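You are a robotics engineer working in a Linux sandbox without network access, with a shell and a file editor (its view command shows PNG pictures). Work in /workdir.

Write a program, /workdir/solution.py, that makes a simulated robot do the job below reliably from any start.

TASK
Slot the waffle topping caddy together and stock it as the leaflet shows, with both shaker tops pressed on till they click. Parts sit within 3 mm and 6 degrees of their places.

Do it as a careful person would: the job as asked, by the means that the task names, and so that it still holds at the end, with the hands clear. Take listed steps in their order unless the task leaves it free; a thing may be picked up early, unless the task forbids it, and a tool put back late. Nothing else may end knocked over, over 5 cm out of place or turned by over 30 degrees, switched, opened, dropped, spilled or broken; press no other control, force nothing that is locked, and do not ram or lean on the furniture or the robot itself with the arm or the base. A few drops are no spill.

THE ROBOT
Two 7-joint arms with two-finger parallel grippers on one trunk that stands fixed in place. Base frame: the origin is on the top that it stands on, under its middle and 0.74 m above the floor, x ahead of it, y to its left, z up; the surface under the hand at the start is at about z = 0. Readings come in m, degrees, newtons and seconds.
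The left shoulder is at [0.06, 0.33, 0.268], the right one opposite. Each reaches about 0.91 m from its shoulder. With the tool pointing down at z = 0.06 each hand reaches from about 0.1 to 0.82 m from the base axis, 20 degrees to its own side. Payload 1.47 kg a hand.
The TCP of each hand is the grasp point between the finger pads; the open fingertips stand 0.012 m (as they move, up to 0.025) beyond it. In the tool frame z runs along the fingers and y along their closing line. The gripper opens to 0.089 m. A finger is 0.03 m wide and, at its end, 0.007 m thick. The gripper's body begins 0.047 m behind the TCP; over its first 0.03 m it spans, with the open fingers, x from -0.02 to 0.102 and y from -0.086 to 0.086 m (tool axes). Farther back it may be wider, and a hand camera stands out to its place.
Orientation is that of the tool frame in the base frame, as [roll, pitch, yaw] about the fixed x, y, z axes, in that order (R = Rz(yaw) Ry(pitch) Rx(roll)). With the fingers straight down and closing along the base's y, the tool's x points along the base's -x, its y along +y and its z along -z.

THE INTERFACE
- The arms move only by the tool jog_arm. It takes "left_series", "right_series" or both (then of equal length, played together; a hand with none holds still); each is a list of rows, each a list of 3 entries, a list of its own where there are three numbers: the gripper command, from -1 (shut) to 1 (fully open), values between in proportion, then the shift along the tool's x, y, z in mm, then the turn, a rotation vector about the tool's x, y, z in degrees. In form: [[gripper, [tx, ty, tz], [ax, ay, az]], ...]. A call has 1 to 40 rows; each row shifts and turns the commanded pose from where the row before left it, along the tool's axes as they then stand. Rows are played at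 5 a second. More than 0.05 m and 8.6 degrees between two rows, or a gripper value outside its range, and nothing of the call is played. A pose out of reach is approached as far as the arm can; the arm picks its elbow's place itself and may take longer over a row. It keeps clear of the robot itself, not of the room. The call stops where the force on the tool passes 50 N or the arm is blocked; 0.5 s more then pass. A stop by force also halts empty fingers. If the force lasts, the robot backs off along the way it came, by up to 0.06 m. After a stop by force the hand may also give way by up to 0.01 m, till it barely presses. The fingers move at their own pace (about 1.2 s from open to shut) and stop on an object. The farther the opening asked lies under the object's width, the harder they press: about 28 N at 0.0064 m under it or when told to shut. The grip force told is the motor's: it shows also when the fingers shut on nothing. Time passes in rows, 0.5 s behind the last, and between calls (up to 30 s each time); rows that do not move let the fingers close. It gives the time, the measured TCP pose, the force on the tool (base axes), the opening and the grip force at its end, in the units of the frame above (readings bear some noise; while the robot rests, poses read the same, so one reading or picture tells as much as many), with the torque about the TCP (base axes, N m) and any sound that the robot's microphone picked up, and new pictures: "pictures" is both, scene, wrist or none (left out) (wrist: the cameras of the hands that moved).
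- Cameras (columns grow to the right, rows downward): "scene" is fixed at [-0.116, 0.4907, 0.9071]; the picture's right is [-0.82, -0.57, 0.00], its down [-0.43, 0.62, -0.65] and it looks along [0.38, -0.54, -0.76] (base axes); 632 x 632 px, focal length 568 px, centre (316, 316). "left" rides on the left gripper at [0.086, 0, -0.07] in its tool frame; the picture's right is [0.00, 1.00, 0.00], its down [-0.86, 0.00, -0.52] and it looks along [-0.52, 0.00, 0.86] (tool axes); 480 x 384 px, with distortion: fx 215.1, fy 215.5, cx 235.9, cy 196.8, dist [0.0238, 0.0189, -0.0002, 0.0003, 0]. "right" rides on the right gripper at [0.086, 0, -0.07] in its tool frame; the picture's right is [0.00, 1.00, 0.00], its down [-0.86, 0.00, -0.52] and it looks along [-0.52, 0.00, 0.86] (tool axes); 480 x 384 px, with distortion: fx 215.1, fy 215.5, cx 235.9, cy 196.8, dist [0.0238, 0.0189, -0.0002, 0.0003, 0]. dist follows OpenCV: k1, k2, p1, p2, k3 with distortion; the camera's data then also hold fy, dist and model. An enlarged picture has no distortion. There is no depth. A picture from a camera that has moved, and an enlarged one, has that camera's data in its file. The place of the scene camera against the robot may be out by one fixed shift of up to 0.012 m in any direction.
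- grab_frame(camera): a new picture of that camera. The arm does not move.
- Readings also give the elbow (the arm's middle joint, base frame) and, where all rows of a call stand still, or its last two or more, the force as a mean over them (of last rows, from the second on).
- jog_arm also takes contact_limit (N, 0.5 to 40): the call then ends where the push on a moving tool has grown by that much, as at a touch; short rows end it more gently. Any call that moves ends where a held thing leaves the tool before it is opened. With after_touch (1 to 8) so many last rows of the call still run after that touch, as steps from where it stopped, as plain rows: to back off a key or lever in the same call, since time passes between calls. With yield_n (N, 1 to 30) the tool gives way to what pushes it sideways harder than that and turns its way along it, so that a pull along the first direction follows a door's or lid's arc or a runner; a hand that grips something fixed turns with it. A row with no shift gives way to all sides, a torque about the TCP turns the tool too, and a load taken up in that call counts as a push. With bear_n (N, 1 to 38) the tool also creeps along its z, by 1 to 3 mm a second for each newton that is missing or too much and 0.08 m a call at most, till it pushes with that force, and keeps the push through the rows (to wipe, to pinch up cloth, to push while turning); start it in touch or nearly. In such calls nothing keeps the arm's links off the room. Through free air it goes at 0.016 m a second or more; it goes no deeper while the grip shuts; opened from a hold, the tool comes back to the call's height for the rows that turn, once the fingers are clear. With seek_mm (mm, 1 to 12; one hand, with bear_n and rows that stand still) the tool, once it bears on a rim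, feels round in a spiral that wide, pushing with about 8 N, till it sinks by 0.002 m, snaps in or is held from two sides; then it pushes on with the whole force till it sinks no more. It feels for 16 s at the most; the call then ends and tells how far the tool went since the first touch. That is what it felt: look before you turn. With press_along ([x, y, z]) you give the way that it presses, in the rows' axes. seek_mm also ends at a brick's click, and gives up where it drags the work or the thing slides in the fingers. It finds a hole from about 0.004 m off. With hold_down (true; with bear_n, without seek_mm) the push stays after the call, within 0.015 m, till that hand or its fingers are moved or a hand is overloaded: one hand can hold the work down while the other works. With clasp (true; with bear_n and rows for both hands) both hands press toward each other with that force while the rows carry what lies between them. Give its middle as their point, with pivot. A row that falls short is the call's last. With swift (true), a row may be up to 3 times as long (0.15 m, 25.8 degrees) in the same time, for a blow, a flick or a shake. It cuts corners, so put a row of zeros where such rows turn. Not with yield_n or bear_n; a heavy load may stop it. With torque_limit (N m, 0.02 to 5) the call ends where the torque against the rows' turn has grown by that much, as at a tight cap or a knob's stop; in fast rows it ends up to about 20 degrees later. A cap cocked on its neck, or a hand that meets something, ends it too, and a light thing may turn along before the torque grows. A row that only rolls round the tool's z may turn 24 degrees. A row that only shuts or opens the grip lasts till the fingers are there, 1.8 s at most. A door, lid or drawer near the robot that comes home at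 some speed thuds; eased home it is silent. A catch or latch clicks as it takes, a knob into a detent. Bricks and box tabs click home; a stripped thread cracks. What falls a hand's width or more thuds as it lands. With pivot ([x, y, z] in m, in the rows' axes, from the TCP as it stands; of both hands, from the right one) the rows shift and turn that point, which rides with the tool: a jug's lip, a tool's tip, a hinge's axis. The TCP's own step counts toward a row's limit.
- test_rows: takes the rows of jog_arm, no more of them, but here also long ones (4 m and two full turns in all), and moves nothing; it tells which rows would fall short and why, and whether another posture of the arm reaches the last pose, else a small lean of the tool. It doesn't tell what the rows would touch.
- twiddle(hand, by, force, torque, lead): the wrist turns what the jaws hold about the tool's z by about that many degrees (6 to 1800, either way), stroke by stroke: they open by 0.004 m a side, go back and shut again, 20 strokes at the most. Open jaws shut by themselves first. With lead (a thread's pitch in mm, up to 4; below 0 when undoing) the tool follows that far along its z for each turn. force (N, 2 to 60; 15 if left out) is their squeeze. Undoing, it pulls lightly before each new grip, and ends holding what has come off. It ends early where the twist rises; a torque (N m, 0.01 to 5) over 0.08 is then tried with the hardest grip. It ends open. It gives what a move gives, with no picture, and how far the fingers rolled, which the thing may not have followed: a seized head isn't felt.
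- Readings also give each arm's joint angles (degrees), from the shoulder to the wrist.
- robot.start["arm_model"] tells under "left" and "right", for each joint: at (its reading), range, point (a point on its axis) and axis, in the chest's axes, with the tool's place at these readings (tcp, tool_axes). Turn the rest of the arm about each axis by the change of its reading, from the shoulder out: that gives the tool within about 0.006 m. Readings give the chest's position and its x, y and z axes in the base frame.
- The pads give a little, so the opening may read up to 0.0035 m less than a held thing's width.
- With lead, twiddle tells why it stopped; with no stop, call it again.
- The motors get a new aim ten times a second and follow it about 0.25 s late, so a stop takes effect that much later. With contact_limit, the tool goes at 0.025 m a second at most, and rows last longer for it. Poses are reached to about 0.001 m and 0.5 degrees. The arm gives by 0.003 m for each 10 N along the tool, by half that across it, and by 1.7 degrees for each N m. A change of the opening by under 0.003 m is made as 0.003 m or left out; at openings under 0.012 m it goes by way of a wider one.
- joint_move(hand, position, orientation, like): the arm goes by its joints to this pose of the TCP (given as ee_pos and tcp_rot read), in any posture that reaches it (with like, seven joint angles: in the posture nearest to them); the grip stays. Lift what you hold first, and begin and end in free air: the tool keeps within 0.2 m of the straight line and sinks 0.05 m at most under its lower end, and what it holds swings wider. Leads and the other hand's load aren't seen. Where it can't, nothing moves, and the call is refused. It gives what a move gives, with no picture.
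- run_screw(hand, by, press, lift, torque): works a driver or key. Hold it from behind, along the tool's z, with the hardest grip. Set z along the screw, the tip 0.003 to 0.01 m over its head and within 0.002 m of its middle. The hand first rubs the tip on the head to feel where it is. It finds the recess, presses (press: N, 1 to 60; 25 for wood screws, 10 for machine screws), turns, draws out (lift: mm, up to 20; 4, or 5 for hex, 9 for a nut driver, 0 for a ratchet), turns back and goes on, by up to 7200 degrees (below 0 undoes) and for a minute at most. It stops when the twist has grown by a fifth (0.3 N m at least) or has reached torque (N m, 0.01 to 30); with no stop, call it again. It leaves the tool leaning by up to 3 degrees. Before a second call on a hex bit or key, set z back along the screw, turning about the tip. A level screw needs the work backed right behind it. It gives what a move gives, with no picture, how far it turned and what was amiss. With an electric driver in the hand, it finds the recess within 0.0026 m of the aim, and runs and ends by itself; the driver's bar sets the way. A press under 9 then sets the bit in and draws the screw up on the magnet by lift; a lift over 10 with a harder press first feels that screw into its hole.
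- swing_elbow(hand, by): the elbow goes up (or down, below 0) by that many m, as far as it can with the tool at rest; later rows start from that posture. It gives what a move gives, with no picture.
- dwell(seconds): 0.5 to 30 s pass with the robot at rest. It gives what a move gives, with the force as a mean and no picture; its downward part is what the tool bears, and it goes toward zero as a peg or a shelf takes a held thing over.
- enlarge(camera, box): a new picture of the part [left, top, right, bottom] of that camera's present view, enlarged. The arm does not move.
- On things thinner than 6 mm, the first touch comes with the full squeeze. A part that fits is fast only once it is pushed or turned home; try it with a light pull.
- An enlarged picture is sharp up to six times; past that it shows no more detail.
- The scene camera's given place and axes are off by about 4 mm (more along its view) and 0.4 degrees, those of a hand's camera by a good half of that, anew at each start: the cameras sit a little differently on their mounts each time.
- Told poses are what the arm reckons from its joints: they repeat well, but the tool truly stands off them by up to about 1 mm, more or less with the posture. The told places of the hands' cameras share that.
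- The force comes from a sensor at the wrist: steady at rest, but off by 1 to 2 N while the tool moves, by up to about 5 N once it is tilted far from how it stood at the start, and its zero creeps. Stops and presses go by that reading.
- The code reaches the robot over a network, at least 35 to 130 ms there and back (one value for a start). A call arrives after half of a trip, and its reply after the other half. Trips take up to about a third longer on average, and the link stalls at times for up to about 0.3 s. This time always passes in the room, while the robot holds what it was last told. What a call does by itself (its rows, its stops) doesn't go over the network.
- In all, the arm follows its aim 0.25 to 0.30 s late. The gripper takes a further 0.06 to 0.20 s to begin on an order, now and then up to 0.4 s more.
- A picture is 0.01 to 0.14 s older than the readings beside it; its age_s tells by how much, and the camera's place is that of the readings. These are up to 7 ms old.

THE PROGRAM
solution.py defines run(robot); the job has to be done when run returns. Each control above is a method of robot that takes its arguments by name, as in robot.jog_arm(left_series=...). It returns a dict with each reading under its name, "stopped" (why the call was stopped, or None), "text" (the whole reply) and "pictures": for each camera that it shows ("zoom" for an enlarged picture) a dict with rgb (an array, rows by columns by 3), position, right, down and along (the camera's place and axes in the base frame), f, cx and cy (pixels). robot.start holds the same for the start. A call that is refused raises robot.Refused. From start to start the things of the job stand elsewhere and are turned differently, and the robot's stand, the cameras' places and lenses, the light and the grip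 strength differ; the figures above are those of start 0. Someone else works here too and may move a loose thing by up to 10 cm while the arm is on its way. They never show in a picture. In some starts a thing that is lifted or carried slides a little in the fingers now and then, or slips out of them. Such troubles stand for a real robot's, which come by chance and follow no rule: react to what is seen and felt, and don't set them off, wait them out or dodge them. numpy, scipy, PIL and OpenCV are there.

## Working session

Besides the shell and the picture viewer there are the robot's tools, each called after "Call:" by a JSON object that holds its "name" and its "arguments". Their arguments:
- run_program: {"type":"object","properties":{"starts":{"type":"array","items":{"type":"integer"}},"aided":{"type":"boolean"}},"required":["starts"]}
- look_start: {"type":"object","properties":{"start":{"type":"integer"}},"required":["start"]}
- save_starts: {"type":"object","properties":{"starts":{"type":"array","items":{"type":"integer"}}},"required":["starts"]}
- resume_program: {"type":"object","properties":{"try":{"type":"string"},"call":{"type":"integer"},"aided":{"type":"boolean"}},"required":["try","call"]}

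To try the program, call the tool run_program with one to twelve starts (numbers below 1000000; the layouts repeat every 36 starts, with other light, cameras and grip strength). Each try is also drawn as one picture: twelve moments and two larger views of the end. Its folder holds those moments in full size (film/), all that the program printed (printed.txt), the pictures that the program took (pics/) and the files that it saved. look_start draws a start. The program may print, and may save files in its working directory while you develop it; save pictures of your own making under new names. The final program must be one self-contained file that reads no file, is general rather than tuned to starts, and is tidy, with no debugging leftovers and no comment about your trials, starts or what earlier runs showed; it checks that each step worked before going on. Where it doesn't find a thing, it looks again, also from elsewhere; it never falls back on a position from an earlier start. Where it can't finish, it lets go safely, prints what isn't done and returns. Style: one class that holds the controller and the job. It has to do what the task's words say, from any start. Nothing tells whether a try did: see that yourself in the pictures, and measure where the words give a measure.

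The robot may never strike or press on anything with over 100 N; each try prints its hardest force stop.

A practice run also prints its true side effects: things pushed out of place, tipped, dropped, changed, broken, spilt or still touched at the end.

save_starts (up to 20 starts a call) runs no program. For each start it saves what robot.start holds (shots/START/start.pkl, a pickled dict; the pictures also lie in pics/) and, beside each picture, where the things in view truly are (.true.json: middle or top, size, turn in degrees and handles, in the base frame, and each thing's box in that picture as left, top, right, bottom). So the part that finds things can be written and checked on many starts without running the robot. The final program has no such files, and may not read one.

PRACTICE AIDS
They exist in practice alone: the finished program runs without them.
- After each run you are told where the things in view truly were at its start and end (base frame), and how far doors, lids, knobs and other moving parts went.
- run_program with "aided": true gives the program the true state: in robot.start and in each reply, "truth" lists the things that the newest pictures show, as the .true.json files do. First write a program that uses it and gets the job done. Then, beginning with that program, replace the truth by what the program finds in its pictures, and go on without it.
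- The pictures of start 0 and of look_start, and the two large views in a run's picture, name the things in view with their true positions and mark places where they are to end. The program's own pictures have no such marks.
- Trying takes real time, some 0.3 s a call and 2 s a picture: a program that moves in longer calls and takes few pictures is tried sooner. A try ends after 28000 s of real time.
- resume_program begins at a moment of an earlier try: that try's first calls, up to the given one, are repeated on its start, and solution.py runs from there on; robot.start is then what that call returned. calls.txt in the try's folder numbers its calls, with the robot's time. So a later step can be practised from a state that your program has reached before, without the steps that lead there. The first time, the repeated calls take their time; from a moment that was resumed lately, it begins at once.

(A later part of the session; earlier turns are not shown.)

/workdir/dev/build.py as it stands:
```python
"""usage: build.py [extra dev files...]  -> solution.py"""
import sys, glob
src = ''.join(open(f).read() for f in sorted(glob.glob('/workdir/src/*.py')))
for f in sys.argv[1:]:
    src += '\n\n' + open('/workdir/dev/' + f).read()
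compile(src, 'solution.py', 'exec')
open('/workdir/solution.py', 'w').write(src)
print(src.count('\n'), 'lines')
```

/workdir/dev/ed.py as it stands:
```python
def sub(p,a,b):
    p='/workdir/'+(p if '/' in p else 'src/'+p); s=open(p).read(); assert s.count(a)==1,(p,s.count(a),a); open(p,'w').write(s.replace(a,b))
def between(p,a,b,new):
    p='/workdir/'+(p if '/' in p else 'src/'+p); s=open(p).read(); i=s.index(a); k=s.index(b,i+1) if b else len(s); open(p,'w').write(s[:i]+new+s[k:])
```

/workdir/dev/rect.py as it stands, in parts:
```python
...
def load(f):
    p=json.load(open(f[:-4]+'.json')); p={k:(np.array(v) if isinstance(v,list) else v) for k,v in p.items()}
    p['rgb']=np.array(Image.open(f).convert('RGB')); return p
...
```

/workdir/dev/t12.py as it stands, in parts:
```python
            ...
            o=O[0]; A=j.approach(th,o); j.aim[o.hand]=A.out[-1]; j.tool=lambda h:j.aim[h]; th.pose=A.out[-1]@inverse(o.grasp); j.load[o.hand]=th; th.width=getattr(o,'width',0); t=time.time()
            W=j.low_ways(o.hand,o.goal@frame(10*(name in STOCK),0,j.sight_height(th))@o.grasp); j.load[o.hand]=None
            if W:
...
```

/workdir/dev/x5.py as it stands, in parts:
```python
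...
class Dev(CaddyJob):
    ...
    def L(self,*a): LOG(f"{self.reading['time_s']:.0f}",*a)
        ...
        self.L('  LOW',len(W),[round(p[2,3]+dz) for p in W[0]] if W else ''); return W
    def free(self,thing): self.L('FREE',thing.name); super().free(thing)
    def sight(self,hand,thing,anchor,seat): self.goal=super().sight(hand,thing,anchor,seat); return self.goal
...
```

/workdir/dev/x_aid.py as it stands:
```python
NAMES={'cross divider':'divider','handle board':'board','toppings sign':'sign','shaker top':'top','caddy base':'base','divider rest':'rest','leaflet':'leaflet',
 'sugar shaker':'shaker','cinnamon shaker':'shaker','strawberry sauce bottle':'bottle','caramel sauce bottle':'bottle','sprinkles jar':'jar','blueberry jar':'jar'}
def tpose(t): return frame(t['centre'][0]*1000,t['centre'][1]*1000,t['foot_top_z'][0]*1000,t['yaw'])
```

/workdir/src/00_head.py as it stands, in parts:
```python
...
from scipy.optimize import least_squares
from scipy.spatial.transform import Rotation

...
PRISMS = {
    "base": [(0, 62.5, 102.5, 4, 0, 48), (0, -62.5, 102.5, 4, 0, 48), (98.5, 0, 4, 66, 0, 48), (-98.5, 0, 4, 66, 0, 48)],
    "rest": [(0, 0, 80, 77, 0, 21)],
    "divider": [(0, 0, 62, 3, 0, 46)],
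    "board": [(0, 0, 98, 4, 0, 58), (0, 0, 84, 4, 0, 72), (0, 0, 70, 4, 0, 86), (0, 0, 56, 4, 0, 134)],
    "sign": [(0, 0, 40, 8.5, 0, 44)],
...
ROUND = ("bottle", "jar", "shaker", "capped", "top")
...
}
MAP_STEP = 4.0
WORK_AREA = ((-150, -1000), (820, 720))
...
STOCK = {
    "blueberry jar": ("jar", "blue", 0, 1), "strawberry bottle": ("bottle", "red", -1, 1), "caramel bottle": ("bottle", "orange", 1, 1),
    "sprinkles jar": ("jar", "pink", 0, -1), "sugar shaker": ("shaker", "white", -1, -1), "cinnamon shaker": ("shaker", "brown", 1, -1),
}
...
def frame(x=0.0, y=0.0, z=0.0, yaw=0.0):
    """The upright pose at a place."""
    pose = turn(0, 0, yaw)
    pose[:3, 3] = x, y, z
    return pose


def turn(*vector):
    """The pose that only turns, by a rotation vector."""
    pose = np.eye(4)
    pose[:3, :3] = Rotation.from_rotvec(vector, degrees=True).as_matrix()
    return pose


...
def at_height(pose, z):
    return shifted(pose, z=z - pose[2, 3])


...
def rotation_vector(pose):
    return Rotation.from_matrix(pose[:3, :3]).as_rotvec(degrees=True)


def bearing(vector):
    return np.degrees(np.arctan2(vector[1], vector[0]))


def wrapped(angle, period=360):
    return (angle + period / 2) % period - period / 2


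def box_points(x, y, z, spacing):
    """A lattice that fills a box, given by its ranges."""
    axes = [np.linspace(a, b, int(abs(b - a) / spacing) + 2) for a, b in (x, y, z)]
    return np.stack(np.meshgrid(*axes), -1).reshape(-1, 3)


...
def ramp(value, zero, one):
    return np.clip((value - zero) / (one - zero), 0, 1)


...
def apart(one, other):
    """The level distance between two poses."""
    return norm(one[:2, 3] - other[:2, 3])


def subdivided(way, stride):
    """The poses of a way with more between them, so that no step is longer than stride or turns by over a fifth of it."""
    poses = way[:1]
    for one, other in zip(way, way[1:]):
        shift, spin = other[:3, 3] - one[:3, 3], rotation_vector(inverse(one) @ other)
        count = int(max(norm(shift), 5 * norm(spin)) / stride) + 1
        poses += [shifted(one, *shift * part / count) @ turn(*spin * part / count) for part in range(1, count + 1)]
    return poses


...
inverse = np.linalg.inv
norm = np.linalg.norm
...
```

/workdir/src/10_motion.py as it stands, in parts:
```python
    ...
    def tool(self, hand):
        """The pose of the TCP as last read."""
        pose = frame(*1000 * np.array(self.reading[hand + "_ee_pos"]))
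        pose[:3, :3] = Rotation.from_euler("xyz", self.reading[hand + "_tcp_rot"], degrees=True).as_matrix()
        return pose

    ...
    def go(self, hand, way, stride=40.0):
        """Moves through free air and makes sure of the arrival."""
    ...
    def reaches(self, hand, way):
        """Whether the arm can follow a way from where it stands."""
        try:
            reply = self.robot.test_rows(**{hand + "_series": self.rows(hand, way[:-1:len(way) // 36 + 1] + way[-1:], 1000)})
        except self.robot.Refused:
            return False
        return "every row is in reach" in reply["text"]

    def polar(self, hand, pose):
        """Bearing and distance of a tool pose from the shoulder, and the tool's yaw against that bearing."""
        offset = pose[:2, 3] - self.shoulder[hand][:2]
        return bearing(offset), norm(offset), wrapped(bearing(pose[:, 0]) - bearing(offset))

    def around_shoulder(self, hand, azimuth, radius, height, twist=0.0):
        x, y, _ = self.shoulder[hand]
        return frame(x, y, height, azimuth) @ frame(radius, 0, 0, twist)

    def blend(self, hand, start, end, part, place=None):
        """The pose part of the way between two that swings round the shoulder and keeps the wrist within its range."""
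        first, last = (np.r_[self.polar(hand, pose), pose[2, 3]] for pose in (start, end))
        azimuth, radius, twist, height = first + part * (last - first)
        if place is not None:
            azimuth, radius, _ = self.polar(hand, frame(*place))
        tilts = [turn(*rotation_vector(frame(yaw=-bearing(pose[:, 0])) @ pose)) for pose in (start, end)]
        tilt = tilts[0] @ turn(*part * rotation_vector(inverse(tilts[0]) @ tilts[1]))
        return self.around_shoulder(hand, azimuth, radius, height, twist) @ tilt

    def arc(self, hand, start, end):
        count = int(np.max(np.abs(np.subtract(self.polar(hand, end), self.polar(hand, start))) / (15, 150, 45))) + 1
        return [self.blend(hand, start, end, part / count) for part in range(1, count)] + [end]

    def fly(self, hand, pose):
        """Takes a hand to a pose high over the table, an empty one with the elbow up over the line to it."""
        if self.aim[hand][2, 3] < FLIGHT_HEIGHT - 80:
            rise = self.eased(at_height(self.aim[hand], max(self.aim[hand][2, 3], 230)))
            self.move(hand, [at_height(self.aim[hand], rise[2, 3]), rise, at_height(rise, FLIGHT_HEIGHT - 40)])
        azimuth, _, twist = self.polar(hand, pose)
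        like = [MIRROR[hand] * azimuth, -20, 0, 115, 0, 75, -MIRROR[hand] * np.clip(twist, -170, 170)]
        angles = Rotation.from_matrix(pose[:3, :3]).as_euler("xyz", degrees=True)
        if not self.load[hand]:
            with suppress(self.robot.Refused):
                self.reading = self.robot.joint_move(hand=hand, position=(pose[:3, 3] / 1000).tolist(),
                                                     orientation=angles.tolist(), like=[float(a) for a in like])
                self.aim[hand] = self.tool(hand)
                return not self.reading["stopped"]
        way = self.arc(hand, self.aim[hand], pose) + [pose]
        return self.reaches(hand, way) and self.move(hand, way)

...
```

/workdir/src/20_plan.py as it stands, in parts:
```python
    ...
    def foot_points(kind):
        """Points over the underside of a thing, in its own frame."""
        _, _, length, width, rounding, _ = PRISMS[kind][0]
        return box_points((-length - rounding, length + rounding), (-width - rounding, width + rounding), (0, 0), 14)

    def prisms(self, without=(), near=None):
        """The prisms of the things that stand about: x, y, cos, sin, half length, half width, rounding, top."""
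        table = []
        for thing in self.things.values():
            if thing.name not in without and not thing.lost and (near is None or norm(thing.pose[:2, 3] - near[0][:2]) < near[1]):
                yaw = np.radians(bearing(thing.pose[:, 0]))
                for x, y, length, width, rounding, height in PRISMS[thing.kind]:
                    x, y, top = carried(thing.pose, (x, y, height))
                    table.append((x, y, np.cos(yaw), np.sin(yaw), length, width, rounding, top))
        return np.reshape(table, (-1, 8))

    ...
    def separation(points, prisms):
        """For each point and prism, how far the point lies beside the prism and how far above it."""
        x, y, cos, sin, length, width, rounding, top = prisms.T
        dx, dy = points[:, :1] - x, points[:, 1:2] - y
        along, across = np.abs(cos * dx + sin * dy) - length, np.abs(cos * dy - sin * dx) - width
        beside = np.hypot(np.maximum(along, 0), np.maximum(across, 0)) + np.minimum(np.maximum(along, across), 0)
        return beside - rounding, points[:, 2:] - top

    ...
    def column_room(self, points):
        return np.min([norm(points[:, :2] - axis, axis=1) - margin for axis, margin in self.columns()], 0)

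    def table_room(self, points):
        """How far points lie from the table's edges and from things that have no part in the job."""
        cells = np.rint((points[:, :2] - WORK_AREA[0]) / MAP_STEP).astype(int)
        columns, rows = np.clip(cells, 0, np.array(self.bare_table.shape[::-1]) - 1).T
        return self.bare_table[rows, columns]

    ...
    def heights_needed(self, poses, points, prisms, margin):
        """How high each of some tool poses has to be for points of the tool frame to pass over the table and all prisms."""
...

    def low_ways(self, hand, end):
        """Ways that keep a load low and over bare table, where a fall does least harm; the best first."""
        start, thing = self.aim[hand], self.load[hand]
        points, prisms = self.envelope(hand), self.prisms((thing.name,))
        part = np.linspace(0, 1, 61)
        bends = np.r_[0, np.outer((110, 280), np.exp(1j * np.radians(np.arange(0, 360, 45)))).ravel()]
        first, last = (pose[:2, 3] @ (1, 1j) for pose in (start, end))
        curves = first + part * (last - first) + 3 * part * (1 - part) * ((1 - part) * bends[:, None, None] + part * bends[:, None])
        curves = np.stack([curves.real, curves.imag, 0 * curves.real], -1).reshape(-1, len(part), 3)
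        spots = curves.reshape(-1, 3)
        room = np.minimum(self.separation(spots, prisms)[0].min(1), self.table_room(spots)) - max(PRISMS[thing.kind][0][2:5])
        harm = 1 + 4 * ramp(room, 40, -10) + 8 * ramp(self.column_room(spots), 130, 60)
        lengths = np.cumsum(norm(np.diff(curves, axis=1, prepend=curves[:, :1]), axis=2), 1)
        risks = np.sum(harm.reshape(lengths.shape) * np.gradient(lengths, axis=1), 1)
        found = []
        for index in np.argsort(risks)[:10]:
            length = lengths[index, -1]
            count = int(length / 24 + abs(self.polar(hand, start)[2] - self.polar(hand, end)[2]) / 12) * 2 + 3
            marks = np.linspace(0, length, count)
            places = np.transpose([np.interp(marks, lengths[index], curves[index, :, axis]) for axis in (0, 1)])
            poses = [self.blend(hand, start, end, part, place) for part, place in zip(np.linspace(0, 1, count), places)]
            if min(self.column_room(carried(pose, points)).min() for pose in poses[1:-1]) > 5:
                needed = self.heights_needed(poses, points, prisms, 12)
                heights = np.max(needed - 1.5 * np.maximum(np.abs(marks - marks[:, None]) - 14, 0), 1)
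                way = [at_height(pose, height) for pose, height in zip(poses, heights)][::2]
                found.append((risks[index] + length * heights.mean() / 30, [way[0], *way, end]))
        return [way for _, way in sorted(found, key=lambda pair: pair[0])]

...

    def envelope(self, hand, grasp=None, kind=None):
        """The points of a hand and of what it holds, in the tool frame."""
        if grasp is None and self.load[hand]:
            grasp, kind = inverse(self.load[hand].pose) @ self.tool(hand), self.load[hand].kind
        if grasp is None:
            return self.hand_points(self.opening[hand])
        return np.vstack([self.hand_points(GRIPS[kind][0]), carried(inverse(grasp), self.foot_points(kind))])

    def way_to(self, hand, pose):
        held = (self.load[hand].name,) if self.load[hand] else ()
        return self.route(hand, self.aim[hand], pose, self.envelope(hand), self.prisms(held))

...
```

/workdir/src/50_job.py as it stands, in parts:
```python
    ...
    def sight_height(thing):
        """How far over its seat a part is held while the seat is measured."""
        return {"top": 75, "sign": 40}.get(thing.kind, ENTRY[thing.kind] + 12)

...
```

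View /workdir/tmp/a.png

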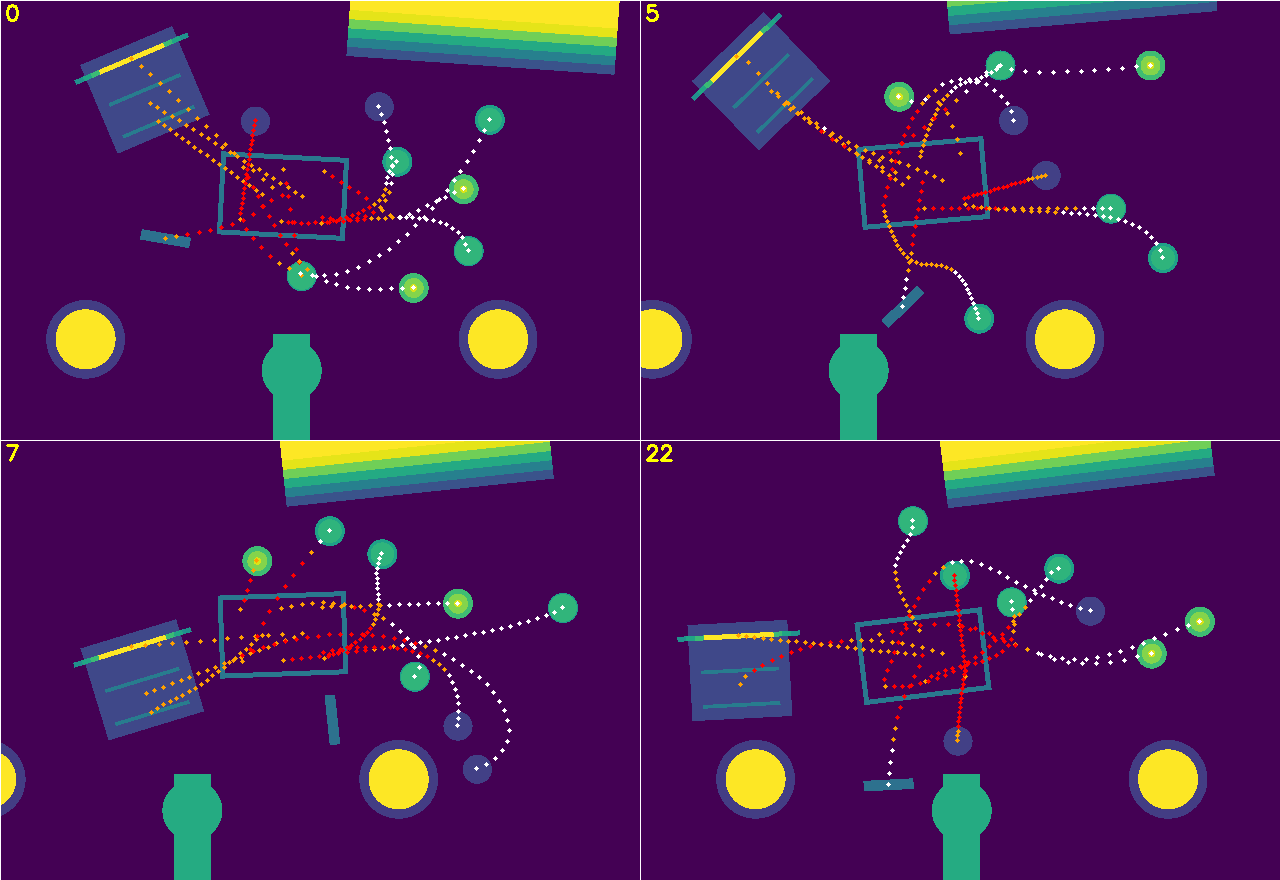

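```bash
cd /workdir && python - <<'E'
exec(open('dev/ed.py').read())
between('20_plan.py','    def low_ways(','    def envelope(','''    def harm_map(self, hand, end, places, yaws):
        """For each yaw of the tool and each place, the harm that it would do if the load fell there."""
        thing, spots, shape = self.load[hand], places.reshape(-1, 3), places.shape[:2]
        beside, above = self.separation(spots, self.prisms((thing.name,)))
        relief = np.max(-above * (beside < 20), 1) + 1000 * (self.column_room(spots) < 15) + 120 * (self.table_room(spots) == 0)
        room = np.minimum(beside.min(1), self.table_room(spots) - 30) - max(PRISMS[thing.kind][0][2:5])
        offset = (spots - self.shoulder[hand])[:, :2]
        harm = 1 + 12 * ramp(room, 35, 0) + 20 * ramp(np.abs(norm(offset, axis=1) - 440), 250, 320)
        harms = []
        for yaw in yaws:
            swept = self.envelope(hand) @ (frame(yaw=yaw) @ tilt_of(end))[:3, :3].T
            swept = swept[np.argsort(swept[:, 2])]
            cells, lowest = np.unique(np.rint(swept[:, :2] / WAY_STEP).astype(int), axis=0, return_index=True)
            fall = np.max([np.roll(relief.reshape(shape), -cell, (0, 1)) - z for cell, z in zip(cells, swept[lowest, 2] - swept[0, 2])], 0)
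            harms.append(fall / 12 + (harm + 300 * ramp(np.abs(wrapped(yaw - bearing(offset.T))), 150, 175)).reshape(shape))
        return np.array(harms)

    def low_way(self, hand, end):
        """A way that keeps a load low and over bare table, where a fall does least harm."""
        start = self.aim[hand]
        ends = np.array([(bearing(pose[:, 0]) % 360, *pose[:2, 3]) for pose in (start, end)])
        low, high, step = np.r_[0, ends.min(0)[1:] - 260], ends.max(0) + 260, (15, WAY_STEP, WAY_STEP)
        places = np.moveaxis(np.mgrid[low[1]:high[1]:WAY_STEP, low[2]:high[2]:WAY_STEP, 0:1], 0, -1)[:, :, 0]
        cells = cheapest_path(self.harm_map(hand, end, places, range(0, 360, 15)), *np.rint((ends - low) / step).astype(int))
        track = np.vstack([ends[0], ends[0], low + cells[1:-1] * step, ends[1], ends[1]])
        track[:, 0] = np.unwrap(track[:, 0], period=360)
        for _ in range(4):
            track[1:-1] = (track[:-2] + 2 * track[1:-1] + track[2:]) / 4
        poses = [frame(x, y, 0, yaw) @ tilt_between(start, end, index / (len(track) - 1)) for index, (yaw, x, y) in enumerate(track)]
        needed = self.heights_needed(poses, self.envelope(hand), self.prisms((self.load[hand].name,)), 12)
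        steps = np.abs(np.arange(len(poses)) - np.arange(len(poses))[:, None])
        way = [at_height(pose, z) for pose, z in zip(poses, np.max(needed - 16 * np.maximum(steps - 2, 0), 1))]
        return [way[0], *way[:-1:2], way[-1], end]

    def carry(self, hand, pose):
        """Takes a load to a pose."""
        way = apart(pose, self.aim[hand]) > 40 and self.low_way(hand, pose)
        self.go(hand, way if way and self.reaches(hand, way) else self.way_to(hand, pose), 35)

''')
between('10_motion.py','    def blend(','    def fly(','''    def arc(self, hand, start, end):
        """A way between two poses that swings round the shoulder and keeps the wrist within its range."""
        first, last = (np.r_[self.polar(hand, pose), pose[2, 3]] for pose in (start, end))
        count = int(np.max(np.abs(last - first) / (15, 150, 45, 300))) + 1
        way = []
        for part in np.arange(1, count) / count:
            azimuth, radius, twist, height = first + part * (last - first)
            way.append(self.around_shoulder(hand, azimuth, radius, height, twist) @ tilt_between(start, end, part))
        return way + [end]

''')
sub('00_head.py','''def subdivided(way''','''def tilt_of(pose):
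    """What is left of a tool pose without its place and the bearing of its x."""
    return turn(*rotation_vector(frame(yaw=-bearing(pose[:, 0])) @ pose))


def tilt_between(start, end, part):
    return tilt_of(start) @ turn(*part * rotation_vector(inverse(tilt_of(start)) @ tilt_of(end)))


def cheapest_path(costs, start, end):
    """The cells along the cheapest path through a stack of cost maps, whose last map adjoins the first."""
    costs[:, [0, -1]] = costs[:, :, [0, -1]] = 1e6
    index = np.arange(costs.size).reshape(costs.shape)
    steps = [(1, 0, 0), (0, 1, 0), (0, 0, 1), (0, 1, 1), (0, 1, -1)]
    weights = np.ravel([(costs + np.roll(costs, step, (0, 1, 2))) * norm(np.multiply(step, (3, 1, 1))) for step in steps])
    links = np.tile(index.ravel(), len(steps)), np.ravel([np.roll(index, step, (0, 1, 2)) for step in steps])
    first, last = np.ravel_multi_index(np.transpose([start, end]), costs.shape, mode="wrap")
    _, onward = dijkstra(csr_matrix((weights, links)), directed=False, indices=last, return_predecessors=True)
    path = [first]
    while path[-1] != last:
        path.append(onward[path[-1]])
    return np.transpose(np.unravel_index(path, costs.shape))


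def subdivided(way''')
sub('00_head.py','''from scipy.spatial.transform''','''from scipy.sparse import csr_matrix
from scipy.sparse.csgraph import dijkstra
from scipy.spatial.transform''')
sub('00_head.py','MAP_STEP = 4.0','MAP_STEP, WAY_STEP = 4.0, 10.0')
sub('dev/t12.py','W=j.low_ways(o.hand,o.goal@frame(10*(name in STOCK),0,j.sight_height(th))@o.grasp)','W=[j.low_way(o.hand,o.goal@frame(10*(name in STOCK),0,j.sight_height(th))@o.grasp)]')
between('dev/x5.py','    def low_ways','    def free(','''    def low_way(self,hand,end):
        W=super().low_way(hand,end); t=self.load[hand]; dz=t.pose[2,3]-self.tool(hand)[2,3]
        self.L('  LOW',self.reaches(hand,W),[round(p[2,3]+dz) for p in W]); return W
''')
E
python dev/t12.py 0 5 7 22 1 2 3 4 6 8 9 10
```

```text
0 0.1 first 40/60; secon 37/60; board 47/66; blueb 94/154; straw 59/154; caram 44/92; sprin 26/66; sugar 22/66; cinna 28/66; first 36/158; secon 56/158; sign 62/168
5 0.1 first 32/60; secon 38/66; board 25/66; blueb 35/66; straw 25/66; caram 39/66; sprin 26/66; sugar 28/66; cinna 25/66; first 39/158; secon 47/158; sign 80/168
7 0.2 first 37/60; secon 39/60; board 60/66; blueb 42/66; straw 51/66; caram 36/66; sprin 33/66; sugar 52/154; cinna 31/66; first 32/158; secon 48/158
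22 0.1 secon 76/151; board 28/66; blueb 34/66; straw 22/66; caram 41/106; sprin 30/66; sugar 21/66; cinna 26/66; first 38/158; secon 55/158; sign 80/168
1 0.1 first 26/60; secon 28/66; board 33/66; blueb 28/66; straw 20/66; caram 30/66; sprin 27/154; sugar 20/92; cinna 34/66; first 37/158; secon 58/158; sign 74/168
2 0.1 first 44/60; secon 47/66; board 42/66; blueb 23/66; straw 21/66; caram 21/66; sprin 26/66; sugar 42/154; cinna 21/66; first 76/158; secon 62/158; sign 54/168
3 0.1 first 30/63; secon 30/66; board 50/99; blueb 47/66; straw 44/98; caram 22/66; sprin 26/66; sugar 24/66; cinna 34/66; first 34/158; secon 58/158; sign 114/168
4 0.1 first 37/60; secon 45/66; board 45/66; blueb 42/66; straw 24/66; caram 28/66; sprin 22/66; sugar 22/66; cinna 32/66; first 46/158; secon 64/158; sign 59/168
6 0.1 first 26/60; secon 29/66; board 31/66; blueb 38/99; straw 51/66; caram 40/98; sprin 40/154; sugar 21/78; cinna 30/66; first 65/158; sign 56/168
8 0.1 first 33/60; secon 41/66; board 57/66; blueb 28/66; straw 30/66; caram 24/66; sprin 26/66; sugar 58/107; cinna 34/66; first 33/158; secon 44/158; sign 55/168
9 0.1 first 47/60; secon 50/66; board 56/66; blueb 42/66; straw 45/154; caram 34/66; sprin 23/66; sugar 22/66; cinna 24/66; first 37/158; secon 52/158; sign 64/168
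10 0.1 first 36/60; secon 40/66; board 48/66; blueb 48/66; straw 30/66; caram 35/66; sprin 29/66; sugar 34/107; cinna 23/66; first 42/158; secon 56/158; sign 96/168
```

View /workdir/tmp/a.png

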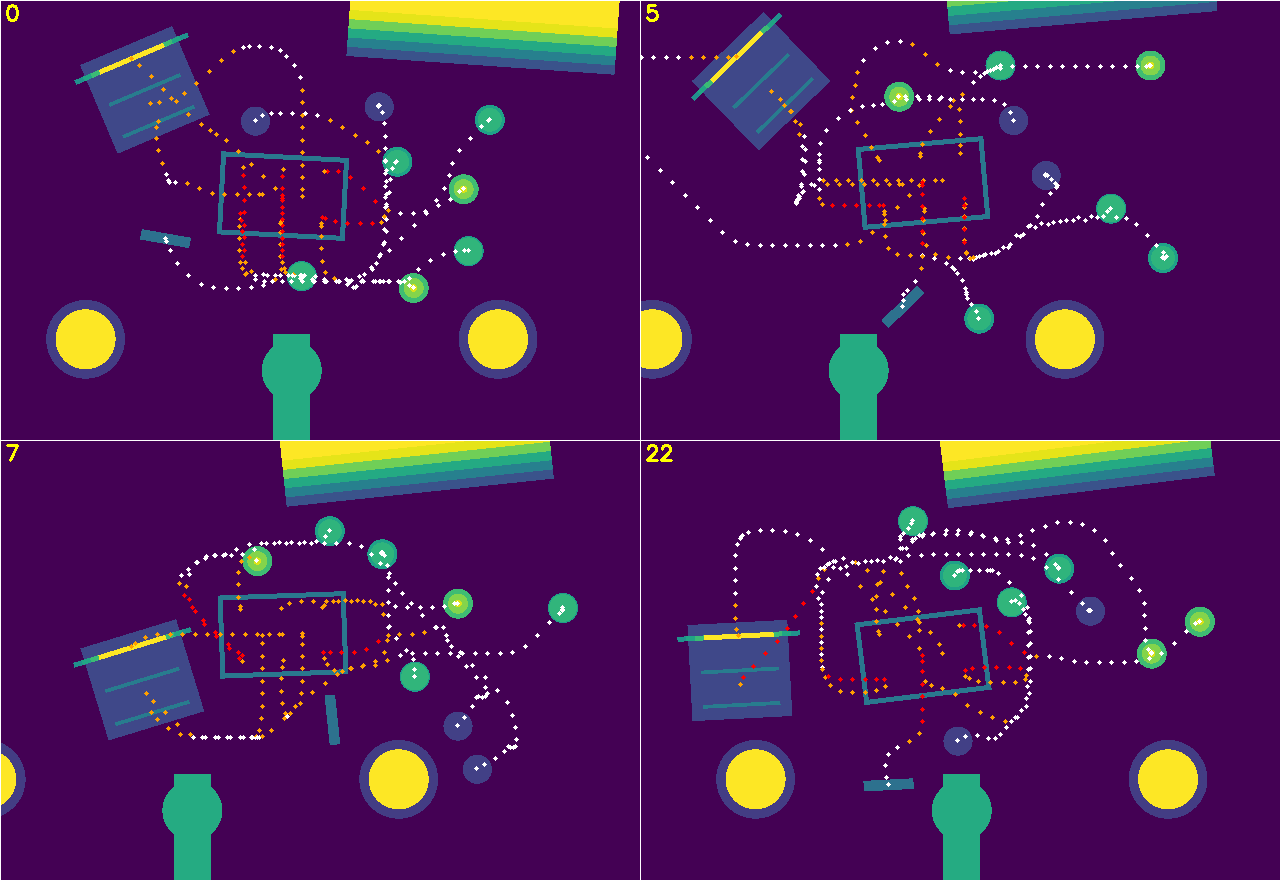

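```bash
cd /workdir && python - <<'E'
exec(open('dev/ed.py').read())
sub('20_plan.py','relief = np.max(-above * (beside < 20), 1)','relief = np.max(-above * ramp(beside, 26, 6), 1)')
sub('20_plan.py','''self.table_room(spots) - 30) - max(PRISMS[thing.kind][0][2:5])''','''self.table_room(spots) - 30)''')
sub('20_plan.py','harm = 1 + 12 * ramp(room, 35, 0) +','harm = (1 if thing.kind in ROUND else 8) + 12 * ramp(room, 60, 24) +')
sub('20_plan.py','fall / 12','fall / 8')
between('20_plan.py','        _, _, length, width, rounding, _ = PRISMS[kind][0]','    def prisms(','''        _, _, length, width, rounding, _ = PRISMS[kind][0]
        points = box_points((-length - rounding, length + rounding), (-width - rounding, width + rounding), (0, 0), 14)
        return points / np.maximum(norm(points, axis=1, keepdims=True) / rounding, 1) if rounding else points

''')
E
python dev/t12.py 0 5 7 22 1 2 3 4 | cut -c1-220; python dev/build.py x_rec.py x_aid.py x5.py
```

```text
0 0.1 first 40/60; secon 44/66; board 41/66; blueb 39/78; straw 35/92; caram 41/78; sprin 24/66; sugar 22/66; cinna 27/66; first 34/158; secon 55/158; sign 69/168
5 0.1 first 35/60; secon 45/66; board 51/66; blueb 35/66; straw 23/66; caram 39/66; sprin 26/66; sugar 27/66; cinna 24/66; first 39/158; secon 50/158; sign 80/168
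7 0.2 first 38/60; secon 39/60; board 60/66; blueb 42/66; straw 50/66; caram 36/66; sprin 30/66; sugar 38/106; cinna 29/66; first 31/158; secon 49/158
22 0.1 secon 56/66; board 34/66; blueb 36/66; straw 23/66; caram 35/92; sprin 28/66; sugar 29/92; cinna 27/66; first 42/158; secon 64/158; sign 89/168
1 0.1 first 41/60; secon 45/66; board 37/66; blueb 27/66; straw 20/66; caram 30/66; sprin 22/66; sugar 20/92; cinna 36/66; first 36/158; secon 52/158; sign 82/168
2 0.1 first 53/60; secon 54/86; board 33/66; blueb 24/66; straw 20/66; caram 28/66; sprin 26/66; sugar 45/154; cinna 21/66; first 81/158; secon 62/158; sign 58/168
3 0.1 first 62/89; secon 63/89; board 40/66; blueb 44/66; straw 32/66; caram 22/66; sprin 26/66; sugar 26/66; cinna 40/92; first 34/158; secon 60/158; sign 114/168
4 0.1 first 37/60; secon 42/66; board 42/66; blueb 41/66; straw 25/66; caram 28/66; sprin 22/66; sugar 23/66; cinna 30/66; first 46/158; secon 61/158; sign 64/168
1495 lines
```

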